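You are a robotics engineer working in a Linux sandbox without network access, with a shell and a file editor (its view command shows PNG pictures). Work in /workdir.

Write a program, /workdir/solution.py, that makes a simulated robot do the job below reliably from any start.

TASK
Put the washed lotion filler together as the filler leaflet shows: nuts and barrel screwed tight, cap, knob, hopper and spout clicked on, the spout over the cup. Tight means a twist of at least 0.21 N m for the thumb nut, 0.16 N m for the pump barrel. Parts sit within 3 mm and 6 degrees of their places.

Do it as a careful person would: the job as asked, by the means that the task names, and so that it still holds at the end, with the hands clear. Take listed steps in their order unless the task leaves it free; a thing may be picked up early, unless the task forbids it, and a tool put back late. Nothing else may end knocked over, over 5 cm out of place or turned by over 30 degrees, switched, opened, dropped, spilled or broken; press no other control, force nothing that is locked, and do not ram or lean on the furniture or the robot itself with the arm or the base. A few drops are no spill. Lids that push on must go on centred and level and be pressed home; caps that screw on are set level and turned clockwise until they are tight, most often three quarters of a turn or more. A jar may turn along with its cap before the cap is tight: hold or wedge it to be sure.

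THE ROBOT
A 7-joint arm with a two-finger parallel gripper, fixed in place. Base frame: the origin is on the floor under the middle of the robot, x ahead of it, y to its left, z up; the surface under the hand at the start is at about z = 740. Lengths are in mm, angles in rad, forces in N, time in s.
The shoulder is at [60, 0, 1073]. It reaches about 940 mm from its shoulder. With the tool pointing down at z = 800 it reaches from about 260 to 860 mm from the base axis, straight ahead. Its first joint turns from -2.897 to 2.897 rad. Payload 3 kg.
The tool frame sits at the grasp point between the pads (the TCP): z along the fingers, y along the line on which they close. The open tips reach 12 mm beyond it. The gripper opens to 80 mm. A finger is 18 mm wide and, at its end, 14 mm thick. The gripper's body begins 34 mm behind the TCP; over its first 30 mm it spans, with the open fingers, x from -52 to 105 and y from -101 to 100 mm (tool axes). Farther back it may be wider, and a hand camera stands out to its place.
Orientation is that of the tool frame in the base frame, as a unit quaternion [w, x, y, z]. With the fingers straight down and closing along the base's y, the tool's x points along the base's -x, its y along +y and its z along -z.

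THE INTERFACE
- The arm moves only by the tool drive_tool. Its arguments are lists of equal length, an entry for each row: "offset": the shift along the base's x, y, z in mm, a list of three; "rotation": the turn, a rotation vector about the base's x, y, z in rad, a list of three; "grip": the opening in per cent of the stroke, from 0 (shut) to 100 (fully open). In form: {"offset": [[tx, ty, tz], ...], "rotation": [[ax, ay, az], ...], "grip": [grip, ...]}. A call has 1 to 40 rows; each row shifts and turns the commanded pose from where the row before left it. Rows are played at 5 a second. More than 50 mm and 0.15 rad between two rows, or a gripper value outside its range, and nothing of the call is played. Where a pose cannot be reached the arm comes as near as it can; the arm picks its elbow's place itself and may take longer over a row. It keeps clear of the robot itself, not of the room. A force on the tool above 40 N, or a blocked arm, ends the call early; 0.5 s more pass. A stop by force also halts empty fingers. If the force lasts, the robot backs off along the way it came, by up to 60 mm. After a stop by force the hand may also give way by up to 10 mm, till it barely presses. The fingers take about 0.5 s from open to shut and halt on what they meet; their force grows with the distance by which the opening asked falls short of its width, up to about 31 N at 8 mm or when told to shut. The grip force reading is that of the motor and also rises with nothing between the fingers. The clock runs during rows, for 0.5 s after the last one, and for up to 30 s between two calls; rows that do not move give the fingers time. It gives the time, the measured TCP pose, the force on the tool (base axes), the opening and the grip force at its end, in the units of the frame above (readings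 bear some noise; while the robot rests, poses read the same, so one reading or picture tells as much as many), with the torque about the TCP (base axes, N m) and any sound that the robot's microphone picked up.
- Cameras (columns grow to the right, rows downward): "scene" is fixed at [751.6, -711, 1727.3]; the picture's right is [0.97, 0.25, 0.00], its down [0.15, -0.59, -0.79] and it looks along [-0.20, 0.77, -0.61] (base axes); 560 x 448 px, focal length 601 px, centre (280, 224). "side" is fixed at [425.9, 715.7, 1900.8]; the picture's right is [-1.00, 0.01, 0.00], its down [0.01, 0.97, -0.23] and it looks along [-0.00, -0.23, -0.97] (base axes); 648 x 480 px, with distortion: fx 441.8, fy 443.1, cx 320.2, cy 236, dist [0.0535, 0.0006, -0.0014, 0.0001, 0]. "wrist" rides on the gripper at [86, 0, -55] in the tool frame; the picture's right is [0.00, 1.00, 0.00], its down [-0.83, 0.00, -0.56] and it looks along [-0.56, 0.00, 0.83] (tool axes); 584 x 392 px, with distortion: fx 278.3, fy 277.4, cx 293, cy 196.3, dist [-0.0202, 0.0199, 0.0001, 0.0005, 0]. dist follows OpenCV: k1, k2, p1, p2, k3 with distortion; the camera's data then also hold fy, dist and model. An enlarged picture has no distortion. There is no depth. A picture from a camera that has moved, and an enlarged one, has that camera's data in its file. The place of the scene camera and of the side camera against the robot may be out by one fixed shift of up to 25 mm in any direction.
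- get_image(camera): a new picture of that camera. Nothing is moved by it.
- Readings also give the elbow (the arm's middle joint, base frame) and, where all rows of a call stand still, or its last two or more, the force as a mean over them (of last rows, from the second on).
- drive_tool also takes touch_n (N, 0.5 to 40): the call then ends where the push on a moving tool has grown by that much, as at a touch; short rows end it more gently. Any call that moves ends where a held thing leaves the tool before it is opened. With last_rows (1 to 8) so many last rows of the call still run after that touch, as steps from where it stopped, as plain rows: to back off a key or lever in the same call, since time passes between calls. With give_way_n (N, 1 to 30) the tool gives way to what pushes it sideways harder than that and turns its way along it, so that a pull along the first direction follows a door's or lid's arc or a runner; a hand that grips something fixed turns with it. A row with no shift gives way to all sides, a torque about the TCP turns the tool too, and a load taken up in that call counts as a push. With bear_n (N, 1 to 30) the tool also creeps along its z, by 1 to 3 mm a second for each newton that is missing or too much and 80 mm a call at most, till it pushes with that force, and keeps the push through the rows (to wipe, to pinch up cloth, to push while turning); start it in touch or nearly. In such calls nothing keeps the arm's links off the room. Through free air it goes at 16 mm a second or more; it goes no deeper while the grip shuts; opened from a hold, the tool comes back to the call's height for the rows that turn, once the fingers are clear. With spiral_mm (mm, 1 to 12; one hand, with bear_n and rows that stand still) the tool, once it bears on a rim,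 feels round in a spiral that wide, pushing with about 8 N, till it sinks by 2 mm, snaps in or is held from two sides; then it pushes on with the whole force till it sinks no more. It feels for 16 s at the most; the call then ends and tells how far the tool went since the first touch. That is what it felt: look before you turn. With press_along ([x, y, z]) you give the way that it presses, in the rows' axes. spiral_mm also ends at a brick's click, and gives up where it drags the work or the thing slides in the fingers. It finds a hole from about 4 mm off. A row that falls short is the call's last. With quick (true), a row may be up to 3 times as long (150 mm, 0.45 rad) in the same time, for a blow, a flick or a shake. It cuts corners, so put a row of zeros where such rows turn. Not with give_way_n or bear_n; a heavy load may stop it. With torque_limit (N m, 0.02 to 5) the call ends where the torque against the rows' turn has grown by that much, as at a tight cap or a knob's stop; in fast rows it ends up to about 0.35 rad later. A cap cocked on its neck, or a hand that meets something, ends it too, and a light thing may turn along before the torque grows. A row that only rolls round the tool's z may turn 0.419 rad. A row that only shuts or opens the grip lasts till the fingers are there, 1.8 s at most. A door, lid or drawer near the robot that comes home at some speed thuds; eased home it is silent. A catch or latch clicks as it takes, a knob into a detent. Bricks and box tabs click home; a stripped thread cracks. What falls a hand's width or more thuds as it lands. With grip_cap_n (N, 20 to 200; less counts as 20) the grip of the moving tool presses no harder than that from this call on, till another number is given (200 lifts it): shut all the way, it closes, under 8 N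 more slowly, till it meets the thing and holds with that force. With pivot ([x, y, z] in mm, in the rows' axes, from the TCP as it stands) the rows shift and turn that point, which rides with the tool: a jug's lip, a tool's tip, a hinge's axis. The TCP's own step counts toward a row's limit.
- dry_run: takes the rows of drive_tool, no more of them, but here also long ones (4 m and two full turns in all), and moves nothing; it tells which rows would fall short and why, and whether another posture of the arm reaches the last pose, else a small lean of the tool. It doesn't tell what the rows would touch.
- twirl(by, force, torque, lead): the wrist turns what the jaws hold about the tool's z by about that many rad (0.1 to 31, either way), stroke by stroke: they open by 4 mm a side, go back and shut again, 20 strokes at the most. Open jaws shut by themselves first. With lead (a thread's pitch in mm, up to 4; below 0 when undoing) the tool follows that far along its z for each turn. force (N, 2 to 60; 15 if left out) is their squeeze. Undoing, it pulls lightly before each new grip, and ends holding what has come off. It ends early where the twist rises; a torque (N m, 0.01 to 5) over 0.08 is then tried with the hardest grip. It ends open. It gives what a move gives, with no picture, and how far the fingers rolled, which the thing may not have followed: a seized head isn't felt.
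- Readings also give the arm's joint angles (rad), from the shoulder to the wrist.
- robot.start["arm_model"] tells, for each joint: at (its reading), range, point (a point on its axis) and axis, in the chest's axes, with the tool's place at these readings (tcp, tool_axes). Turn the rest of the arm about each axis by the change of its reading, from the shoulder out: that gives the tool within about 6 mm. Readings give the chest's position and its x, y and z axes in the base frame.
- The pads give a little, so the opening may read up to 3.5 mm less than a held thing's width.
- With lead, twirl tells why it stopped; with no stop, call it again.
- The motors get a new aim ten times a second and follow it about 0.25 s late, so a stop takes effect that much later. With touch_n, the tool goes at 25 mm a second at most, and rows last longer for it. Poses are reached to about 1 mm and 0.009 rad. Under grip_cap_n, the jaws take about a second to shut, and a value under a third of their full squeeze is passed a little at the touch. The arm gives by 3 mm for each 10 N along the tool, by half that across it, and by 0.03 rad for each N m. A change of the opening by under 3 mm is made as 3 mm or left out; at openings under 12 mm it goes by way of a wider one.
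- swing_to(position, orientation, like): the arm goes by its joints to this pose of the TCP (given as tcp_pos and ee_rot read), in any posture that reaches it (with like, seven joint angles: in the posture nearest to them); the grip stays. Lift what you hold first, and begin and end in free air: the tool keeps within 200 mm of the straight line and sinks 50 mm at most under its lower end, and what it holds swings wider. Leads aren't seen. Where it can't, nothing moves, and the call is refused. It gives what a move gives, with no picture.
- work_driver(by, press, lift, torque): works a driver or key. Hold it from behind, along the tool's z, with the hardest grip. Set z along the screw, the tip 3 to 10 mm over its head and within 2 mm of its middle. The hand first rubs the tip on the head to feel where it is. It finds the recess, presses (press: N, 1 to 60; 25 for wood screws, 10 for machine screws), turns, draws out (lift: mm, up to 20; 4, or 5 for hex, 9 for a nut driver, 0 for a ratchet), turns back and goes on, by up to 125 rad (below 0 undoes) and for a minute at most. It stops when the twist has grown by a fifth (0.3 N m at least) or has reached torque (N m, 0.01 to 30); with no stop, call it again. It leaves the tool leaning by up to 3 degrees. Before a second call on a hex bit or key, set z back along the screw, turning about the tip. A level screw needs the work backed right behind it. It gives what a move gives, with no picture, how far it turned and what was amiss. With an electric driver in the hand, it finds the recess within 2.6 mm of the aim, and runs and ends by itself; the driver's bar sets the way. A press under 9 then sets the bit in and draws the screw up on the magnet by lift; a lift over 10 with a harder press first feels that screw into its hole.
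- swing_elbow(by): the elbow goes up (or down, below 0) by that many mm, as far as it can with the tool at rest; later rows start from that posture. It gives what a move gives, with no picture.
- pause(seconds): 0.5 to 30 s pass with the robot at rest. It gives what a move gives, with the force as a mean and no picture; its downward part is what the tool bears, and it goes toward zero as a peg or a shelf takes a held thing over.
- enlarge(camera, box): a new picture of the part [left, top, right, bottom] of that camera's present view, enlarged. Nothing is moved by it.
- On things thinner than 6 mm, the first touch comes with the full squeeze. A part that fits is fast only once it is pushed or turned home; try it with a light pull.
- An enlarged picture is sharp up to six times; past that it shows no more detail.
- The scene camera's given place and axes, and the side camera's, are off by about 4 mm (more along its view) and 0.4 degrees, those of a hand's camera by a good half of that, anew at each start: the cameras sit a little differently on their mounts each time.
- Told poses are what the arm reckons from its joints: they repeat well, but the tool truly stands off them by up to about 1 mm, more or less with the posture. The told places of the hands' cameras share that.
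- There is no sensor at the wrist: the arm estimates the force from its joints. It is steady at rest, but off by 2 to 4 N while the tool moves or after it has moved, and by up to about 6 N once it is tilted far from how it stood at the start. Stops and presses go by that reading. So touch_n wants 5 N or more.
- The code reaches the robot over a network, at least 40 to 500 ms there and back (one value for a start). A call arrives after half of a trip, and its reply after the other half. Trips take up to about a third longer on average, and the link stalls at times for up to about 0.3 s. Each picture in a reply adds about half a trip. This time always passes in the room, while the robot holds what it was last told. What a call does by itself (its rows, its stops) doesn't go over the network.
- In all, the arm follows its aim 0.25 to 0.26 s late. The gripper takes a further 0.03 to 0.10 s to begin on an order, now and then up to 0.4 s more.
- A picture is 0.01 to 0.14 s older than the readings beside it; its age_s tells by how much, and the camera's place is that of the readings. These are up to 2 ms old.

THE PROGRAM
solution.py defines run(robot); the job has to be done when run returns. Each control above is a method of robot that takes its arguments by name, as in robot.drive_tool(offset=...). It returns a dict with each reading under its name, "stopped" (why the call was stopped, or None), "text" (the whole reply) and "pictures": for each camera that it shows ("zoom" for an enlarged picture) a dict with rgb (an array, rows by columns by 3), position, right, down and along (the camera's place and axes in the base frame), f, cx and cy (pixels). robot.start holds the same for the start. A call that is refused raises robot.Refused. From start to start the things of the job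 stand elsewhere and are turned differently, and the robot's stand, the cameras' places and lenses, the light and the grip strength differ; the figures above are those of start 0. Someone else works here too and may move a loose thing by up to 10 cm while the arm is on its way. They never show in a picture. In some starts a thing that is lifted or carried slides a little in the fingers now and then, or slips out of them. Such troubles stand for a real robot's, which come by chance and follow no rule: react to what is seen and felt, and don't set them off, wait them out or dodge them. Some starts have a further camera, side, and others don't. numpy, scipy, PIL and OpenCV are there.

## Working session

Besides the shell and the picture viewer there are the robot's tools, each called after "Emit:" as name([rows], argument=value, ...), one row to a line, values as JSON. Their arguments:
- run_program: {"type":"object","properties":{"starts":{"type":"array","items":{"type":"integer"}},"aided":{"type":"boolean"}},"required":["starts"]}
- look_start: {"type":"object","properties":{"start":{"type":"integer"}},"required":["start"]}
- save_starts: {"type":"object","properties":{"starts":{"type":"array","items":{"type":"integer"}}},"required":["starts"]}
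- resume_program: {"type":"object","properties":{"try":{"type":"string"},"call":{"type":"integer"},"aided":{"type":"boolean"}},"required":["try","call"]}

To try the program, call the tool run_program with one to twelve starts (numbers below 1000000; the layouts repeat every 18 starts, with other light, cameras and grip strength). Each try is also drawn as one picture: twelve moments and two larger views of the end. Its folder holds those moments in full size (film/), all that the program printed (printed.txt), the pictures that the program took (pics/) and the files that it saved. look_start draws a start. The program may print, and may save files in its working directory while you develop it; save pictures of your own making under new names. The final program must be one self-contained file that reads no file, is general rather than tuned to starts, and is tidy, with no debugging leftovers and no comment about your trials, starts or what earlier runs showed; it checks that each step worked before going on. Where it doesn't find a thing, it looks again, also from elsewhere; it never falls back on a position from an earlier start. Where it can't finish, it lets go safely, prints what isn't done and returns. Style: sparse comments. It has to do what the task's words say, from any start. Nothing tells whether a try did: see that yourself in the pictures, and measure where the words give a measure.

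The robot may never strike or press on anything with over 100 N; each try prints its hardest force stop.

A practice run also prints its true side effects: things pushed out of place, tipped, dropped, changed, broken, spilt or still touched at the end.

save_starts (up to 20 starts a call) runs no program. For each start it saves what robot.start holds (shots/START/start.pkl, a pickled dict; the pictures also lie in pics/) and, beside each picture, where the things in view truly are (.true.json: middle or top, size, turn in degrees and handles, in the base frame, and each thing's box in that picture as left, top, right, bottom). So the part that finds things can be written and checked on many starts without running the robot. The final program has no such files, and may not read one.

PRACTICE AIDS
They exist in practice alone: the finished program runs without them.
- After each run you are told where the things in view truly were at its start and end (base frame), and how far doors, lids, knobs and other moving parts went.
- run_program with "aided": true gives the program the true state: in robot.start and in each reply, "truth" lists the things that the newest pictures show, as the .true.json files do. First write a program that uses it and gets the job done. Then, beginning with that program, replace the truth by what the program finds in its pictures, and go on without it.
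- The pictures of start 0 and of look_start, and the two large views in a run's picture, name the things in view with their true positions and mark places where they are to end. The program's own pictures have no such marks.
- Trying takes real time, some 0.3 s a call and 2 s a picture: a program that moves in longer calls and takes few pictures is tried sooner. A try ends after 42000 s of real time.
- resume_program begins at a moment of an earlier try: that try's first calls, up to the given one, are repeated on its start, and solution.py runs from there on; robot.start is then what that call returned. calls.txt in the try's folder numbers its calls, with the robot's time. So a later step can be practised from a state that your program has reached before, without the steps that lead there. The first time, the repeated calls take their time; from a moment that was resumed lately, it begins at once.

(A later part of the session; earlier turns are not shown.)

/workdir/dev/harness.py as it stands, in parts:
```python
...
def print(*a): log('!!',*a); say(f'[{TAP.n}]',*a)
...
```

```bash
cd /workdir && python3 -c "
from PIL import Image, ImageDraw
names=['098','103','107','110','120','125','130','132']
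ims=[Image.open(f'runs/081_start279/pics/{n}_zoom.png').convert('RGB') for n in names]
print([i.size for i in ims])
W,H=560,376
M=Image.new('RGB',(W*3,H*3))
for k,(n,i) in enumerate(zip(names,ims)):
    i=i.resize((W,H)); ImageDraw.Draw(i).text((4,4),n,fill=(255,0,0)); M.paste(i,((k%3)*W,(k//3)*H))
M.save('/tmp/m279.png')
"; ls runs/081_start279/film; cat src/50_scene.py
```

```text
[(584, 391), (584, 391), (584, 391), (584, 391), (584, 391), (584, 391), (584, 391), (584, 391)]
00_0s.png
01_29s.png
02_84s.png
03_116s.png
04_149s.png
05_188s.png
06_237s.png
07_312s.png
08_397s.png
09_526s.png
10_657s.png
11_795s.png
# ---------------------------------------------------------------- what is where

def kind_of(name):
    return name.split()[0]


def shape_of(name):
    return SHAPES[kind_of(name)]


def facing(views, point):
    """The three views that have the point nearest to their middle."""
    return sorted(views, key=lambda view: np.linalg.norm(view.project(point) - view.size / 2))[:3]


def knurl_down(T, view):
    """The pose of a lying barrel, turned end for end if its grey knurl is not at the bottom."""
    front = bearing(apply(inv(T), view.camera[:3, 3]))
    side = np.array([19 * heading(front + a) for a in np.linspace(-0.7, 0.7, 7)])[:, None]
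    ends = [sample(view.light, view.project(apply(T, side + EZ * np.linspace(h, h + 9, 7)[:, None]))) for h in (3, 83)]
    bottom, top = (np.median(end[..., 2] / end[..., 0]) for end in ends)
    return T @ pose(EZ * 95, FLIP) if top > bottom else T


def tumbled(shape, T, tips):
    """Poses with the same middle and foot as T, tipped by so many times 30 degrees to all sides."""
    middle, lowest = apply(T, shape.middle), apply(T, shape.skin)[:, 2].min()
    poses = [turned(pose(middle - shape.middle), rotvec(rot(EZ * yaw * np.pi / 6) @ rot(EY * tip * np.pi / 6)), middle)
             for tip in tips for yaw in range(12 if tip % 6 else 1)]
    return [shifted(at, EZ * (lowest - apply(at, shape.skin)[:, 2].min())) for at in poses]


def redness(T, views):
    """The share of a gasket at the pose T that looks red."""
    light = np.vstack([sample(view.light, view.project(apply(T, SHAPES["gasket"].skin))) for view in views])
    return np.mean(light[:, 0] > 1.6 * light[:, 1])


class Scene:
    """Where the parts are, on what those sit that are built in, and where those that are missed were last."""

    def __init__(self):
        self.places, self.built, self.last = {}, {}, {}
        self.fence = np.zeros((0, 3))

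    def others(self, *skip):
        return [(shape_of(name), T) for name, T in self.places.items() if name not in skip]

    def cloud(self, names):
        return np.vstack([np.zeros((0, 3))] + [apply(self.places[n], shape_of(n).skin) for n in names if n in self.places])

    @property
    def stack(self):
        return [name for name in STRIPS if name in self.built]

    def floor(self, points, inset=0.0):
        """The height of the table, tray, base plate or stack under each point."""
        height = np.full(np.shape(points)[:-1], TABLE)
        tops = [("tray 1", (145, 160), TRAY), ("tray 2", (145, 160), TRAY), ("base", (125, 75), TABLE + PLATE)]
        for name, half, top in tops + [(name, (115, 25), TABLE + STRIPS[name][1]) for name in self.stack[-1:]]:
            if name in self.places:
                within = np.abs(apply(inv(self.places[name]), points)[..., :2]) + inset < half
                height = np.where(within.all(axis=-1), top, height)
        return height

    def sunk(self, shape, T):
        """How deep a shape at the pose T reaches into what is under it."""
        skin = apply(T, shape.skin)
        return (self.floor(skin, inset=4) - skin[:, 2]).max()

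    def build_in(self, name, seat, height):
        self.built[name], self.places[name] = (seat.target, shifted(seat.local, EZ * height)), seat.at(self, height)

    def move_base(self, T):
        self.places["base"] = T
        for name, (target, local) in self.built.items():
            self.places[name] = self.places[target] @ local

    def follow_trays(self):
        """Keep the rack and the rails on their trays."""
        trays = [self.places.setdefault(name, self.last.get(name)) for name in FIXTURES[:2]]
        for name in FIXTURES[2:]:
            self.places[name] = min((turned(T, EZ * turn) for T in trays for turn in (0, np.pi)),
                                    key=lambda T: np.linalg.norm((T - self.places[name]) * [100, 100, 0, 1]))

    def follow_base(self, views):
        """Move the base and what is built on it if the views show that it was pushed; tells how well it fits."""
        old, whole = self.places["base"], Shape().add(SHAPES["base"], np.zeros(3))
        for name in self.stack:
            whole.add(SHAPES[name], np.array([0, ROW_Y, STRIPS[name][0]]))
        others, views = self.others("base", *self.stack, *FIXTURES), facing(views, old[:3, 3])
        score = judge(whole, old, views, others).score
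        fit = max((fit_shape(whole, old, views, (5, 5, 0.3, 0, 0, 0.03), others, (*wide, 3, 1.5, 0.8, 0.5))
                   for wide in ((), (9, 5))), key=lambda fit: fit.score)
        log('  base', f'{score:.2f} -> {fit.score:.2f}', (inv(old) @ fit.T)[:3, 3], f'{np.degrees(bearing((inv(old) @ fit.T)[:3, 0])):.2f}')  #dev
        if fit.score > max(score + 0.06, 0.6):
            self.move_base(fit.T)
        return max(score, fit.score)

    def locate(self, name, T, views, sag=0.3):
        """Fit a loose part: as resting on what is under it, unless it fits better propped up."""
        kind, shape = kind_of(name), shape_of(name)
        middle = apply(T, shape.balance)
        others = [(s, at) for s, at in self.others(name, "rails") if np.linalg.norm(at[:2, 3] - middle[:2]) < 300]
        views = [view for view in facing(views, middle) if view.inside(view.project(middle), -100)]
        reach = (5, 3, 1.5, 0.8, 0.5)
        if kind == "barrel" and abs(T[2, 2]) < 0.5 and views:
            T = knurl_down(T, views[0])
        if kind in ("base", "tray"):
            return fit_shape(shape, shifted(T, EZ * (TABLE - T[2, 3])), views, (5, 5, 0.3, 0, 0, 0.05), others, reach)
        if apply(T, shape.skin)[:, 2].min() > TABLE + PLATE + 8:
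            return fit_shape(shape, T, views, (1.5, 1.5, 1.5, 0.05, 0.05, 0.1), others, reach, centre=T[:3, 3])
        floors = [self.floor(middle)] + [TRAY + 8] * (kind in ("gasket", "cover"))
        fits = [fit_shape(shape, shape.rested(T, floor), views, (5, 5, sag, 0, 0, 0.05), others, reach) for floor in floors]
        best = max(fits, key=lambda fit: fit.score)
        starts = [T] + [turned(best.T, heading(a) * 0.3, middle) for a in np.arange(4) * np.pi / 2
                        if 0.35 < best.score < 0.8 and kind not in STRIPS]
        fits = [fit_shape(shape, at, views, (5, 5, 3, 0.15, 0.15, 0.05), others, reach, hop=4.0 * (at is T and best.score > 0.35))
                for at in starts]
        fits = [fit for fit in fits if self.sunk(shape, fit.T) < (12 if kind in STRIPS and fit.score > best.score + 0.15 else 3.5)]
        favour = 0.04 if self.sunk(shape, best.T) < 3.5 else -0.08
        return max([best] + fits, key=lambda fit: fit.score + favour * (fit is best))

    def identify(self, name, T, views):
        """The best fit of a part about the middle that it has at T, whichever side is up."""
        kind, shape = kind_of(name), shape_of(name)
        others = [(s, at) for s, at in self.others(name, "rails") if np.linalg.norm((at[:3, 3] - apply(T, shape.middle))[:2]) < 200]

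        def roughly(body, starts):
            fits = [fit_shape(body, at, views, (6, 6, 4, 0.15, 0.15, 0.2), others, (8, 5, 3, 1.5)) for at in starts]
            return [fit.T for fit in sorted(fits, key=lambda fit: -fit.score)]

        if kind in STRIPS:
            starts = [propped(shape, T, views)]
        elif kind == "spout":
            # The sleeve alone fits either way up, with the tube pointing anywhere.
            sleeve = SHAPES["sleeve"]
            at = roughly(sleeve, [at for lift in (0, 12) for at in tumbled(sleeve, shifted(T, EZ * lift), range(4))])[0]
            starts = [at @ end @ pose(R=rot(EZ * k * np.pi / 6)) for end in (np.eye(4), pose(EZ * 30, FLIP)) for k in range(12)]
            starts += tumbled(shape, T, (-3, 3))
        else:
            starts = tumbled(shape, T, range(7))
        rough = roughly(shape, [T, starts[0]]) + roughly(shape, starts[1:])[:4]
        fits = [self.locate(name, at, views, sag=1.5) for at in [T] + rough]
        log('   identify', *[f'{np.arccos(np.clip(fit.T[2, 2], -1, 1)):.2f}:{fit.score:.2f}' for fit in fits])  #dev
        for fit in fits:
            fit.score *= min(0.6 + fit.seen, 1) * (0.8 if kind in STRIPS and abs(fit.T[2, 0]) > 0.15 else 1)
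            if kind == "gasket" and views:
                fit.score *= min(2.5 * redness(fit.T, views), 1)
        return max(fits, key=lambda fit: fit.score + (fit.T[2, 2] > 0.9) * (0.2 if fit.score > 0.8 else 0.04))

    def overlaps(self, name, T):
        """Whether a part at T would share its room with something that is already known."""
        shape = shape_of(name)
        if kind_of(name) == "tray":
            return self.floor(T[:3, 3]) > TABLE
        if np.any(np.linalg.norm(self.fence - apply(T, shape.middle), axis=1) < 27):
            return True
        for other, at in self.places.items():
            if other not in FIXTURES and np.linalg.norm(at[:2, 3] - T[:2, 3]) < 250:
                for a, b, between in ((shape, shape_of(other), inv(at) @ T), (shape_of(other), shape, inv(T) @ at)):
                    if np.mean(b.distance(apply(between, a.middle + 0.75 * (a.skin[::3] - a.middle))) < 0) > 0.2:
                        return True
        return False

    def search(self, name, pictures, usual):
        """The scores and poses of the matches for a part among the known ones, the best first."""
        kind, shape, matches = kind_of(name), shape_of(name), [(0.0, None)]
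        levels = [TRAY + 4 * (kind in STRIPS)] + [TABLE + STRIPS[top][1] for top in self.stack[-1:]]
        for pattern, level in itertools.product(patterns(kind, usual), [TABLE] if kind in ("base", "tray") else levels):
            peaks = []
            for T, tinted, promise in itertools.islice(pattern.peaks(pictures, level), 12):
                lift = (self.floor(apply(T, shape.balance)) - level) * (level > TABLE)
                if abs(lift) < 12 and not self.overlaps(name, shifted(T, EZ * lift)):
                    peaks.append((shifted(T, EZ * max(lift, 0)), tinted, promise))
            for T, tinted, promise in peaks[:3]:
                if promise < 0.6 * matches[0][0]:
                    break
                fit = self.locate(name, T, [picture.view for picture in pictures])
                away = np.linalg.norm((T - self.last.get(name, T))[:2, 3])
                score = fit.score * min(tinted + 0.15, 1) * min(0.5 + fit.seen, 1) * np.interp(away, (200, 600), (1, 0.72))
                log('     try', name, show(fit.T), f'{fit.score:.2f} {tinted:.2f} {fit.seen:.2f}') if VERBOSE else 0  #dev
                if self.overlaps(name, fit.T):
                    score = min(score, 0.4 * (kind in STRIPS))
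                matches = sorted(matches + [(score - 0.06 * (not usual), fit.T)], key=lambda match: -match[0])
        return matches

    def find(self, names, views):
        """Search the views for the named parts; tells for each the poses that are worth a closer look."""
        pictures, leads = [Features(view) for view in views], {}
        self.last.update({name: self.places.pop(name) for name in names if name in self.places})
        for name in names:
            score, T = self.search(name, pictures, usual=True)[0]
            if score > 0.7:
                self.places[name], leads[name] = T, [T]
        for name in [name for name in names if name not in leads]:
            matches = sorted(self.search(name, pictures, True) + self.search(name, pictures, False), key=lambda match: -match[0])
            leads[name] = [T for score, T in matches if score > 0.3]
            if matches[0][0] > 0.5:
                self.places[name] = matches[0][1]
            log('  doubtful', name, *[f'{score:.2f} {show(T)} |' for score, T in matches[:3] if T is not None])  #dev
        return leads

    def furnish(self):
        """Add what is fixed to the trays, and a fence before the things that stand behind them."""
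        trays = [self.places[name] for name in FIXTURES[:2]]
        strips = self.cloud(STRIPS).mean(axis=0)
        trays.sort(key=lambda T: np.linalg.norm(T[:3, 3] - strips))
        middle, along = (trays[0][:3, 3] + trays[1][:3, 3]) / 2, unit((trays[1][:3, 3] - trays[0][:3, 3]) * [1, 1, 0])
        out = np.cross(EZ, along) * np.sign(np.cross(EZ, along) @ middle)
        self.places["rails"] = trays[0]
        self.places["rack"] = turned(trays[1], EZ * np.pi * (trays[1][:3, 1] @ out < 0))
        boards = [(s, 270 + 0.3 * h, h) for s in range(-700, 701, 20) for h in range(0, 340, 20)]
        basket = itertools.product(range(0, 221, 20), range(180, 281, 20), (30, 50, 70))
        cloth = itertools.product(range(-180, 0, 20), range(220, 281, 20), (20, 40))
        self.fence = middle + np.array([*boards, *basket, *cloth]) @ [along, out, EZ]

    def visible(self, points, eye, skip):
        """The share of the points that an eye sees past the other parts."""
        hidden = np.zeros(len(points), bool)
        for shape, T in self.others(*skip, *FIXTURES):
            if np.linalg.norm(T[:2, 3] - points[0, :2]) < 260:
                hidden |= shape.hides(apply(inv(T), points), apply(inv(T), eye))
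        return 1 - hidden.mean()

    def free_spots(self, name, radius):
        """Up to three places on the trays, within easy reach, where a part can be put down."""
        spots = np.array([apply(self.places[tray], [x, y, 5]) for tray in FIXTURES[:2]
                          for x in range(-105, 106, 15) for y in range(-120, 121, 15)])
        points = self.cloud(other for other in self.places if other != name)
        clear, open_air = (cKDTree(p[:, :2]).query(spots[:, :2])[0] for p in (points, points[points[:, 2] > TRAY + 35]))
        merit = 3 * np.minimum(clear, radius + 15) + 0.5 * np.minimum(open_air, 220)
        merit -= 0.5 * np.maximum(np.abs(np.linalg.norm(spots[:, :2], axis=1) - 580) - 70, 0)
        chosen = []
        for k in np.argsort(-merit):
            if len(chosen) < 3 and clear[k] > radius + 3 and all(np.linalg.norm(spots[k] - spot) > 90 for spot in chosen):
                chosen.append(spots[k])
        return chosen

    def way_out(self, name):
        """The level direction in which a strip gets clear of what stands beside it."""
        T, points = self.places[name], np.vstack([self.cloud(other for other in self.places if other != name), self.fence])
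        points = points[points[:, 2] > T[2, 3] + 3] * [1, 1, 0] + EZ * (T[2, 3] + 2)
        return max((heading(bearing(T[:3, 0]) + k * np.pi / 4) for k in range(8)), key=lambda way: sum(
            min(shape_of(name).distance(apply(inv(T), points - way * d)).min(), ROOMY) for d in (10, 20, 30, 40)))
```

View /tmp/m279.png

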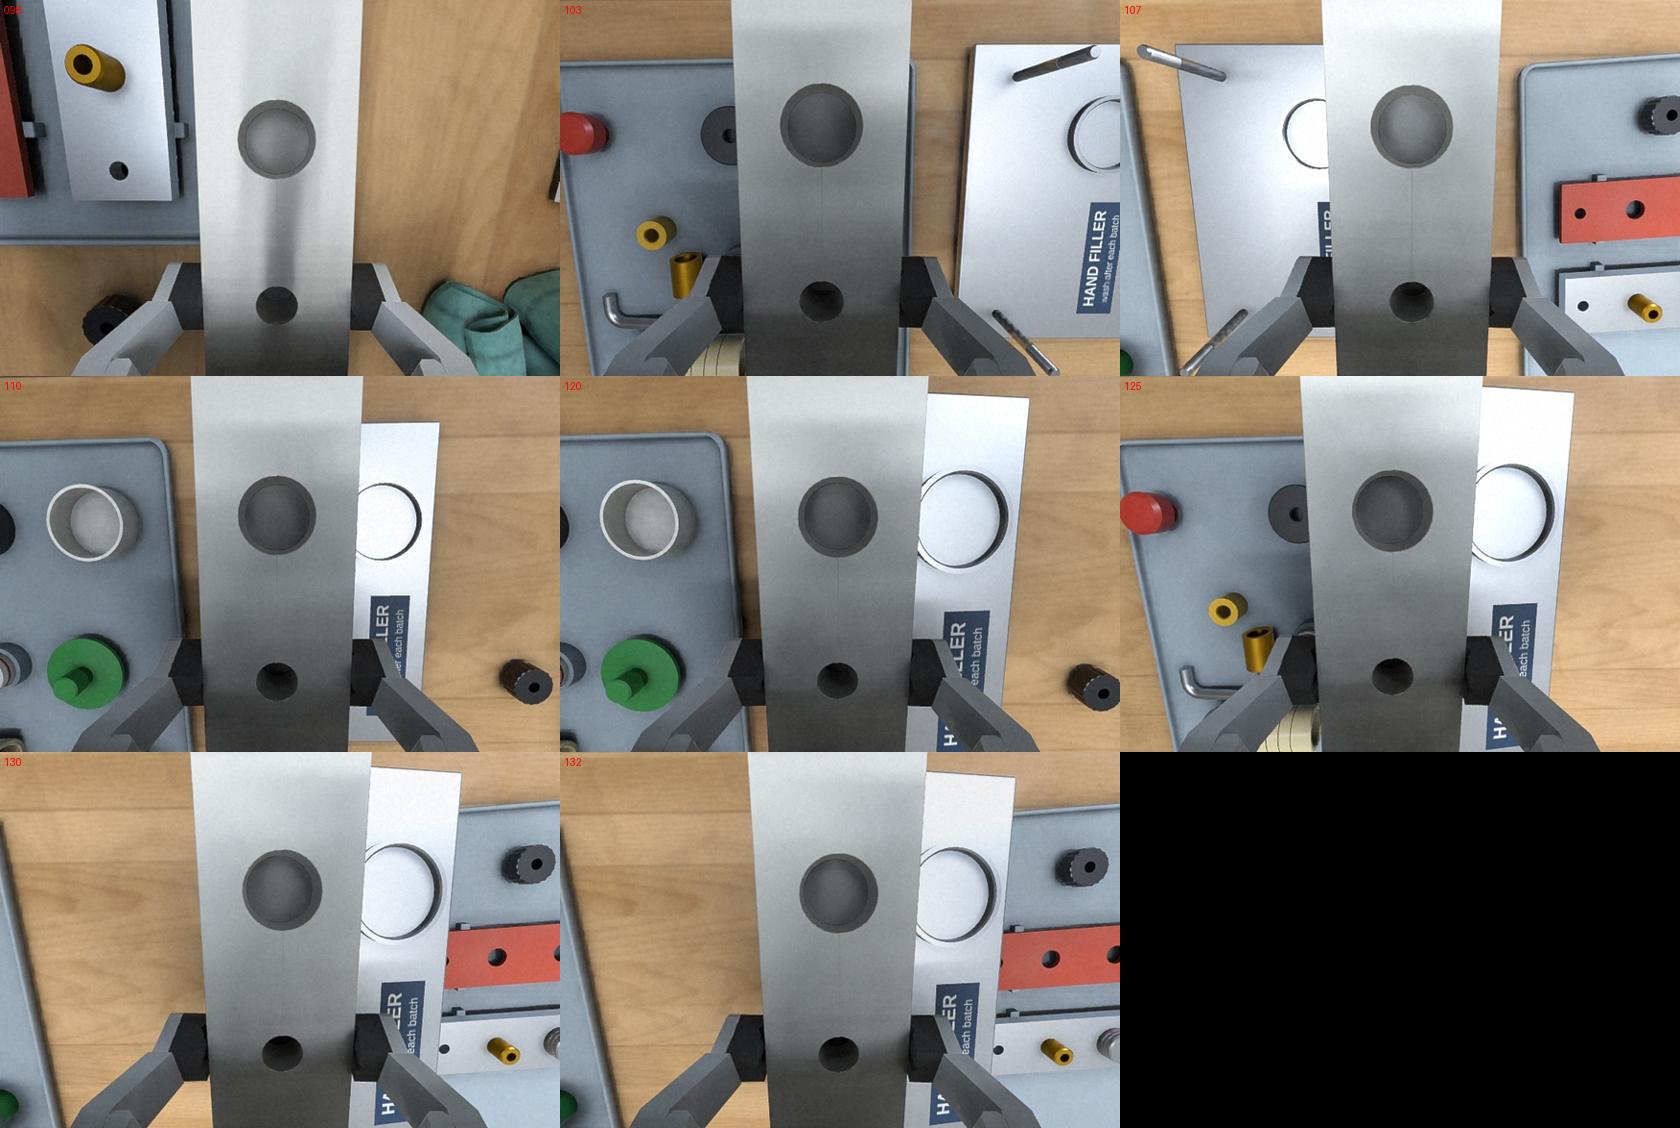

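```bash
cd /workdir && cat > solution.py <<'EOF'
import numpy as np
def show(tag, r):
    print(tag, np.round(r['tcp_pos'],1), np.round(r['ee_rot'],4), 'F', np.round(r['ft_force'],1), 'M', np.round(r['ft_torque'],2), r['opening'], r['stopped'])
def truth(r):
    for t in r.get('truth', []):
        if 'block' in str(t.get('name', t)) or 'base' in str(t.get('name', t)): print('  ', t)
def run(robot):
    show('start', robot.start); print(robot.start['text'][:500])
    r = robot.get_image(camera='scene'); truth(r)
    r = robot.enlarge(camera='scene', box=[130, 170, 300, 306])
    r = robot.enlarge(camera='side', box=[0, 0, 640, 480])
    r = robot.get_image(camera='wrist')
    z = [[0,0,0]]
    show('rest', robot.drive_tool(offset=z*3, rotation=z*3, grip=[0]*3))
    show('open', robot.drive_tool(offset=z*4, rotation=z*4, grip=[75]*4))
    r = robot.get_image(camera='scene'); truth(r)
    r = robot.enlarge(camera='scene', box=[130, 170, 300, 306])
EOF
```

```text
(no output)
```

Emit:
resume_program(try="081_start279", call=91, aided=true)

```text
start 279: the program ran to its end; ended at 212 s after 8 calls; force stops 0; side effects: none; picture: runs/082_start279/film.png
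truly, at the start (base frame, mm): filler base middle [381.0, 485.0, 777.0], turned -135.0 degrees; valve block middle [243.0, 850.0, 759.0], turned -42.0 degrees; check valve middle [19.0, 752.0, 759.0], turned 72.0 degrees; check valve middle [65.0, 701.0, 759.0], turned -42.0 degrees; gasket middle [139.0, 734.0, 755.0], turned -42.0 degrees; port cover middle [191.0, 792.0, 766.0], turned -42.0 degrees; piston middle [604.0, 339.0, 812.0], turned -44.0 degrees; dose collar middle [631.0, 268.0, 753.0], turned 35.0 degrees; drip cup middle [461.0, 324.0, 756.0], turned -44.0 degrees; hopper lid middle [559.0, 390.0, 760.0], turned -11.0 degrees; thumb nut middle [116.0, 656.0, 753.0], turned -42.0 degrees; thumb nut middle [322.0, 648.0, 748.0], turned 22.0 degrees; pump barrel middle [692.0, 361.0, 764.0], turned 46.0 degrees; barrel cap middle [527.0, 260.0, 754.0], turned -44.0 degrees; plunger knob middle [607.0, 177.0, 758.0], turned -24.0 degrees; spout middle [676.0, 300.0, 754.0], turned 137.0 degrees
truly, at the end (base frame, mm): filler base middle [381.0, 485.0, 777.0], turned -135.0 degrees; valve block middle [409.0, 457.0, 801.0], turned 44.0 degrees; check valve middle [19.0, 752.0, 759.0], turned 72.0 degrees; check valve middle [65.0, 701.0, 759.0], turned -42.0 degrees; gasket middle [140.0, 734.0, 755.0], turned -42.0 degrees; port cover middle [191.0, 792.0, 766.0], turned -42.0 degrees; piston middle [604.0, 339.0, 812.0], turned -44.0 degrees; dose collar middle [631.0, 268.0, 753.0], turned 35.0 degrees; drip cup middle [461.0, 324.0, 756.0], turned -44.0 degrees; hopper lid middle [559.0, 390.0, 760.0], turned -11.0 degrees; thumb nut middle [116.0, 656.0, 753.0], turned -42.0 degrees; thumb nut middle [322.0, 648.0, 748.0], turned 22.0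 degrees; pump barrel middle [692.0, 361.0, 764.0], turned 46.0 degrees; barrel cap middle [527.0, 260.0, 754.0], turned -44.0 degrees; plunger knob middle [607.0, 177.0, 758.0], turned -24.0 degrees; spout middle [676.0, 300.0, 754.0], turned 137.0 degrees
start [408.5 457.9 810.5] [-0.212 -0.366  0.902 -0.087] F [ 0.   1.8 -3.2] M [-0.25 -0.11  0.17] 50.0 stopped in row 3: the force on the tool changed by as much as was asked; the commanded pose now lies on the row's line, as far along as the tool got
clock: 205.8
tcp_pos: [408.5, 457.9, 810.5]
ee_rot: [-0.212, -0.366, 0.902, -0.087]
ft_force: [0.0, 1.8, -3.2]
ft_torque: [-0.25, -0.11, 0.17]
opening: 50.0
grasp_force: 35.2
joint angles: [0.86, 0.702, 0.049, 1.696, 0.03, 1.203, 0.119]
elbow: [231.0, 205.0, 1260.9]
joints allow a turn about the tool's z of: [2.443, -4.363]
chest position: [0.0, 0.1, 1073.0]
chest axes: [[1.0, 0.0, -0.0001], [0.0, 1.0, -0.0001], [0.0001, 0.0001, 1.0]]
stopped in row 3: the force on the tool changed by as much as
   {'name': 'filler base', 'centre': [381.0, 485.0, 777.0], 'size': [250.0, 150.0, 75.0], 'yaw': -135.0, 'tilt': 0, 'foot_top_z': [740.0, 815.0]}
   {'name': 'valve block', 'centre': [409.0, 457.0, 801.0], 'size': [230.0, 50.0, 28.0], 'yaw': 44.0, 'tilt': 4, 'foot_top_z': [779.0, 822.0]}
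rest [408.5 457.9 810.5] [-0.212 -0.366  0.902 -0.087] F [ 2.4  3.8 -4.9] M [-0.27 -0.05  0.42] 50.0 None
open [408.5 457.8 810.5] [-0.212 -0.366  0.902 -0.087] F [-1.5  1.4  0.3] M [-0.26 -0.22  0.28] 60.1 None
   {'name': 'filler base', 'centre': [381.0, 485.0, 777.0], 'size': [250.0, 150.0, 75.0], 'yaw': -135.0, 'tilt': 0, 'foot_top_z': [740.0, 815.0]}
   {'name': 'valve block', 'centre': [409.0, 457.0, 801.0], 'size': [230.0, 50.0, 28.0], 'yaw': 44.0, 'tilt': 4, 'foot_top_z': [779.0, 822.0]}
```

```bash
cd /workdir && cat > solution.py <<'EOF'
import numpy as np
from scipy.spatial.transform import Rotation
def show(tag, r):
    print(tag, np.round(r['tcp_pos'],1), 'F', np.round(r.get('mean force', r['ft_force']),1), 'M', np.round(r['ft_torque'],2), r['opening'], (r['stopped'] or '')[:30])
    return r
def truth(robot):
    for t in robot.get_image(camera='scene').get('truth', []):
        if 'block' in t['name'] or 'base' in t['name']: print('  ', t['name'], t['centre'], t['yaw'], t['tilt'], t['foot_top_z'])
def run(robot):
    z = [[0,0,0]]
    w,x,y,zz = robot.start['ee_rot']; R = Rotation.from_quat([x,y,zz,w]).as_matrix()
    show('rest', robot.drive_tool(offset=z*3, rotation=z*3, grip=[0]*3))
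    for a in (0.035, 0.035, 0.035, -0.035*3, -0.035, -0.035, -0.035):
        show(f'turn {a}', robot.drive_tool(offset=z*7, rotation=[(R[:,1]*a/4).tolist()]*4+z*3, grip=[0]*7))
        truth(robot)
EOF
cat src/20_parts.py | sed -n 1,60p; grep -n "block" src/60_plan.py
```

```text
# ---------------------------------------------------------------- the parts (mm; origin under the middle, z up)

STUD_X, PORT_X, ROW_Y = 100.0, 55.0, 40.0
RING = np.array([55.0, -35.0])
PLATE = 11.0


def base_shape():
    s = Shape("white").box([-125, -75, 0], [125, 75, 9.4])
    s.outline([(-124.4, -74.4, 9.7), (124.4, -74.4, 9.7), (124.4, 74.4, 9.7), (-124.4, 74.4, 9.7)], 0.4)
    s.outline([(-100, -60, 11.1), (0, -60, 11.1), (0, -30, 11.1), (-100, -30, 11.1)])
    for x in (-STUD_X, STUD_X):
        s.lathe([(4, 10, 0), (4, 73.5, 0.3), (2.75, 75, 0.6)], (x, ROW_Y))
    for r, z, weight in ((26.4, 15.3, 0.7), (27.2, 16.6, 0.7), (30.5, 16.6, 0.7)):
        s.ring(np.array([*RING, z]), r, weight=weight)
    s.skin = np.vstack([s.skin, s.edges[-48:, :3]])
    return s


def strip_shape(tint, height, holes):
    s = Shape(tint).box([-115, -25, 0], [115, 25, height], weight=1.0)
    for x, r in holes:
        for side in {x, -x}:
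            s.ring(np.array([side, 0, height]), r)
    return s


def cover_shape():
    s = strip_shape("white", 10.4, [(STUD_X, 4.6)])
    for tint, x, r, top in (("green", -PORT_X, 12, 22.5), ("grey", 0, 14.1, 22.5), ("gold", PORT_X, 8, 26.5)):
        s.paint(tint).lathe([(r, 10.4, 0.5), (r, top - 1.2, 0.3), (r - 1, top, 0.3), (3.7, top, 1)], (x, 0))
    return s


def barrel_shape():
    s = Shape().lathe([(18.7, 0, 1), (18.7, 16, 0)])
    s.bore = 16.3
    s.paint("cream").lathe([(19, 16, 1), (19, 94.3, 0.7), (15.7, 95, 0.3), (14.4, 93.8, 0.5)])
    for z in range(28, 79, 10):
        s.ring(EZ * z, 19.05, weight=0.4)
    return s.ring(np.zeros(3), 15.2, weight=0.5)


def sleeve_shape():
    return Shape("brass").lathe([(12, 0, 1), (12, 30.1, 1), (4.8, 34.6, 0.3)], limbs=1.5).ring(np.zeros(3), 8.6, weight=0.4)


def with_tube(s):
    quarter = np.linspace(0, np.pi / 2, 4)
    path = [(0, 0, 34.6)] + [(0, 12.5 * (np.cos(t) - 1), 49.6 + 12.5 * np.sin(t)) for t in quarter]
    path += [(0, -62.5 - 12.5 * np.sin(t), 49.6 + 12.5 * np.cos(t)) for t in quarter] + [(0, -75, 36)]
    for a, b in zip(path, path[1:]):
        s.cone(a, b, 4.5, 4.5, -1.5)
    return s.ring(np.array([0, -75, 36.0]), 4.5)


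def spout_shape():
    s = with_tube(sleeve_shape().paint("grey"))
    s.balance, s.turns = np.array([0, -14, 25.0]), (0.0, -0.05, 0.05, -0.11, 0.11)
    return s
49:TOP = {"block": (50, 22, 28), "valve": (12, 32.5), "gasket": (50, 9, 12.3), "cover": (28.2, 24.8), "nut": (29.4, 15, 19.5),
109:    for along in {"block": (-18, 18), "gasket": (-25, 25, -45, 45, -65, 65, -90, 90)}.get(kind, ()):
332:        blocks = np.reshape(singly, (len(near), len(chosen))) < 0.45 * free
333:        return list(itertools.compress(near, blocks[:, np.argmax(free * 0.3 ** blocks.sum(axis=0))]))
```

Emit:
resume_program(try="081_start279", call=91, aided=true)

```text
start 279: the program ran to its end; ended at 226 s after 15 calls; force stops 0; side effects: fill block is still touched; picture: runs/083_start279/film.png
truly, at the start (base frame, mm): filler base middle [381.0, 485.0, 777.0], turned -135.0 degrees; valve block middle [243.0, 850.0, 759.0], turned -42.0 degrees; check valve middle [19.0, 752.0, 759.0], turned 72.0 degrees; check valve middle [65.0, 701.0, 759.0], turned -42.0 degrees; gasket middle [139.0, 734.0, 755.0], turned -42.0 degrees; port cover middle [191.0, 792.0, 766.0], turned -42.0 degrees; piston middle [604.0, 339.0, 812.0], turned -44.0 degrees; dose collar middle [631.0, 268.0, 753.0], turned 35.0 degrees; drip cup middle [461.0, 324.0, 756.0], turned -44.0 degrees; hopper lid middle [559.0, 390.0, 760.0], turned -11.0 degrees; thumb nut middle [116.0, 656.0, 753.0], turned -42.0 degrees; thumb nut middle [322.0, 648.0, 748.0], turned 22.0 degrees; pump barrel middle [692.0, 361.0, 764.0], turned 46.0 degrees; barrel cap middle [527.0, 260.0, 754.0], turned -44.0 degrees; plunger knob middle [607.0, 177.0, 758.0], turned -24.0 degrees; spout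 middle [676.0, 300.0, 754.0], turned 137.0 degrees
truly, at the end (base frame, mm): filler base middle [381.0, 485.0, 777.0], turned -136.0 degrees; valve block middle [409.0, 457.0, 801.0], turned 44.0 degrees; check valve middle [19.0, 752.0, 759.0], turned 72.0 degrees; check valve middle [65.0, 701.0, 759.0], turned -42.0 degrees; gasket middle [140.0, 734.0, 755.0], turned -42.0 degrees; port cover middle [191.0, 792.0, 766.0], turned -42.0 degrees; piston middle [604.0, 339.0, 812.0], turned -44.0 degrees; dose collar middle [631.0, 268.0, 753.0], turned 35.0 degrees; drip cup middle [461.0, 324.0, 756.0], turned -44.0 degrees; hopper lid middle [559.0, 390.0, 760.0], turned -11.0 degrees; thumb nut middle [116.0, 656.0, 753.0], turned -42.0 degrees; thumb nut middle [322.0, 648.0, 748.0], turned 22.0 degrees; pump barrel middle [692.0, 361.0, 764.0], turned 46.0 degrees; barrel cap middle [527.0, 260.0, 754.0], turned -44.0 degrees; plunger knob middle [607.0, 177.0, 758.0], turned -24.0 degrees; spout middle [676.0, 300.0, 754.0], turned 137.0 degrees
rest [408.5 457.9 810.5] F [-0.   2.1 -3.7] M [-0.26 -0.09  0.43] 50.0 
turn 0.035 [408.4 457.8 810.6] F [ 0.8  2.3 -4.5] M [ 0.02 -0.47  0.42] 50.0 
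   filler base [381.0, 485.0, 777.0] -136.0 0 [740.0, 815.0]
   valve block [409.0, 457.0, 801.0] 44.0 4 [779.0, 822.0]
turn 0.035 [408.4 457.8 810.6] F [ 1.5  2.1 -5.2] M [ 0.04 -0.26  0.4 ] 50.0 
   filler base [381.0, 485.0, 777.0] -136.0 0 [740.0, 815.0]
   valve block [409.0, 457.0, 801.0] 44.0 4 [779.0, 822.0]
turn 0.035 [408.3 457.7 810.9] F [ 2.7  3.  -4.9] M [-0.11 -0.44  0.36] 50.0 
   filler base [381.0, 485.0, 777.0] -136.0 0 [740.0, 815.0]
   valve block [409.0, 457.0, 801.0] 44.0 4 [779.0, 822.0]
turn -0.10500000000000001 [408.2 457.5 810.9] F [ 3.   1.9 -0.8] M [-0.29  0.22  0.25] 50.0 
   filler base [381.0, 485.0, 777.0] -136.0 0 [740.0, 815.0]
   valve block [409.0, 457.0, 801.0] 44.0 4 [779.0, 822.0]
turn -0.035 [408.1 457.4 810.9] F [ 1.4  2.4 -0.3] M [-0.47  0.06  0.41] 50.0 
   filler base [381.0, 485.0, 777.0] -136.0 0 [740.0, 815.0]
   valve block [409.0, 457.0, 801.0] 44.0 4 [779.0, 822.0]
turn -0.035 [408.  457.4 811. ] F [ 1.2  3.3 -0.4] M [-0.56  0.23  0.48] 50.0 
   filler base [381.0, 485.0, 777.0] -136.0 0 [740.0, 815.0]
   valve block [409.0, 457.0, 801.0] 44.0 4 [779.0, 822.0]
turn -0.035 [407.9 457.3 811. ] F [ 0.9  1.7 -0.5] M [-0.18  0.01  0.52] 50.0 
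   filler base [381.0, 485.0, 777.0] -136.0 0 [740.0, 815.0]
   valve block [409.0, 457.0, 801.0] 44.0 4 [779.0, 822.0]
```

```bash
cd /workdir && cat > solution.py <<'EOF'
import numpy as np
from scipy.spatial.transform import Rotation
def show(tag, r):
    print(tag, np.round(r['tcp_pos'],1), 'F', np.round(r.get('mean force', r['ft_force']),1), 'M', np.round(r['ft_torque'],2), r['opening'], (r['stopped'] or '')[:30], r.get('heard'))
    return r
def truth(robot):
    for t in robot.get_image(camera='scene').get('truth', []):
        if 'block' in t['name'] or 'base' in t['name']: print('  ', t['name'], t['centre'], t['yaw'], t['tilt'], t['foot_top_z'])
def run(robot):
    z = [[0,0,0]]
    def go(d, n, grip, turn=(0,0,0), **k):
        return robot.drive_tool(offset=[(np.array(d)/n).tolist()]*n, rotation=[(np.array(turn)/n).tolist()]*n, grip=[grip]*n, **k)
    w,x,y,zz = robot.start['ee_rot']; R = Rotation.from_quat([x,y,zz,w]).as_matrix()
    show('open', go([0,0,0], 4, 75))
    r = show('back', go(-R[:,2]*70, 8, 75))
    t = np.cross(R[:,2], [0,0,-1]); t = t/np.linalg.norm(t)*np.arccos(-R[2,2])
    r = show('level', go([0,0,0], 6, 0, t))
    u = np.array([np.cos(np.radians(44.5)), np.sin(np.radians(44.5)), 0]); c = np.array([409., 457, 865])
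    for s in (1, -1, 1, -1):
        r = show(f'over {s}', go(c + 78*s*u - r['tcp_pos'], 8, 0))
        for touch in (7, 12):
            d = r['tcp_pos'][2] - 788
            r = show(f' press {touch}', go([0,0,-d], int(d/2.5)+1, 0, touch_n=touch))
            truth(robot)
            if r['tcp_pos'][2] < 793: break
        r = go([0,0,865 - r['tcp_pos'][2]], 6, 0)
EOF
```

```text
(no output)
```

Emit:
resume_program(try="081_start279", call=91, aided=true)

```text
start 279: the program ran to its end; ended at 262 s after 23 calls; force stops 0; side effects: none; picture: runs/084_start279/film.png
truly, at the start (base frame, mm): filler base middle [381.0, 485.0, 777.0], turned -135.0 degrees; valve block middle [243.0, 850.0, 759.0], turned -42.0 degrees; check valve middle [19.0, 752.0, 759.0], turned 72.0 degrees; check valve middle [65.0, 701.0, 759.0], turned -42.0 degrees; gasket middle [139.0, 734.0, 755.0], turned -42.0 degrees; port cover middle [191.0, 792.0, 766.0], turned -42.0 degrees; piston middle [604.0, 339.0, 812.0], turned -44.0 degrees; dose collar middle [631.0, 268.0, 753.0], turned 35.0 degrees; drip cup middle [461.0, 324.0, 756.0], turned -44.0 degrees; hopper lid middle [559.0, 390.0, 760.0], turned -11.0 degrees; thumb nut middle [116.0, 656.0, 753.0], turned -42.0 degrees; thumb nut middle [322.0, 648.0, 748.0], turned 22.0 degrees; pump barrel middle [692.0, 361.0, 764.0], turned 46.0 degrees; barrel cap middle [527.0, 260.0, 754.0], turned -44.0 degrees; plunger knob middle [607.0, 177.0, 758.0], turned -24.0 degrees; spout middle [676.0, 300.0, 754.0], turned 137.0 degrees
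truly, at the end (base frame, mm): filler base middle [381.0, 485.0, 777.0], turned -135.0 degrees; valve block middle [409.0, 456.0, 765.0], turned 44.0 degrees; check valve middle [19.0, 752.0, 759.0], turned 72.0 degrees; check valve middle [65.0, 701.0, 759.0], turned -42.0 degrees; gasket middle [140.0, 734.0, 755.0], turned -42.0 degrees; port cover middle [191.0, 792.0, 766.0], turned -42.0 degrees; piston middle [604.0, 339.0, 812.0], turned -44.0 degrees; dose collar middle [631.0, 268.0, 753.0], turned 35.0 degrees; drip cup middle [461.0, 324.0, 756.0], turned -44.0 degrees; hopper lid middle [559.0, 390.0, 760.0], turned -11.0 degrees; thumb nut middle [116.0, 656.0, 753.0], turned -42.0 degrees; thumb nut middle [322.0, 648.0, 748.0], turned 22.0 degrees; pump barrel middle [692.0, 361.0, 764.0], turned 46.0 degrees; barrel cap middle [527.0, 260.0, 754.0], turned -44.0 degrees; plunger knob middle [607.0, 177.0, 758.0], turned -24.0 degrees; spout middle [676.0, 300.0, 754.0], turned 137.0 degrees
open [407.8 457.4 810.5] F [-0.6  1.3 -1.2] M [-0.08 -0.08  0.12] 60.1  None
back [429.8 478.7 873.2] F [-1.   1.4 -0.3] M [-0.21 -0.09  0.03] 60.1  None
level [429.6 479.1 872.7] F [-0.5  0.6 -0.9] M [-0.1  -0.18  0.08] 0.0  None
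over 1 [465.2 511.8 865. ] F [ 0.   0.  -0.5] M [ 0.04 -0.05 -0.01] 0.0  None
 press 7 [465.6 511.5 822.2] F [-0.4 -0.1  1.4] M [-0.16 -0.03 -0.03] 0.0 stopped in row 19: the force o None
   filler base [381.0, 485.0, 777.0] -135.0 0 [740.0, 815.0]
   valve block [409.0, 457.0, 801.0] 44.0 4 [779.0, 822.0]
 press 12 [465.7 511.6 822.2] F [0.9 0.4 0.5] M [-0.11  0.08  0.02] 0.0 stopped in row 4: the force on None
   filler base [381.0, 485.0, 777.0] -135.0 0 [740.0, 815.0]
   valve block [409.0, 457.0, 801.0] 44.0 4 [779.0, 822.0]
over -1 [352.8 402.  865.3] F [-0.6  0.2  0. ] M [-0.05 -0.01  0.09] 0.0  None
 press 7 [353.6 402.9 832.2] F [ 1.6  0.  -0.1] M [-0.06  0.07  0.12] 0.0 stopped in row 15: the force o None
   filler base [381.0, 485.0, 777.0] -135.0 0 [740.0, 815.0]
   valve block [409.0, 457.0, 801.0] 44.0 4 [779.0, 822.0]
 press 12 [353.2 402.9 790.9] F [-0.5 -2.3 10.4] M [-0.21  0.17  0.04] 0.0 stopped in row 18: the force o None
   filler base [381.0, 485.0, 777.0] -135.0 0 [740.0, 815.0]
   valve block [409.0, 456.0, 765.0] 44.0 0 [751.0, 779.0]
over 1 [465.1 511.9 865.1] F [ 1.6 -0.4 -0.6] M [0.11 0.15 0.15] 0.0  None
 press 7 [465.2 512.3 790.9] F [0.7 0.3 2. ] M [-0.19  0.26  0.06] 0.0 stopped in row 31: the force o None
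   filler base [381.0, 485.0, 777.0] -135.0 0 [740.0, 815.0]
   valve block [409.0, 456.0, 765.0] 44.0 0 [751.0, 779.0]
over -1 [353.1 402.2 865.1] F [ 0.7  0.  -1.1] M [0.1  0.11 0.01] 0.0  None
 press 7 [352.8 402.5 791.1] F [-0.5 -1.   0.9] M [-0.08 -0.12  0.12] 0.0 stopped in row 31: the force o None
   filler base [381.0, 485.0, 777.0] -135.0 0 [740.0, 815.0]
   valve block [409.0, 456.0, 765.0] 44.0 0 [751.0, 779.0]
```

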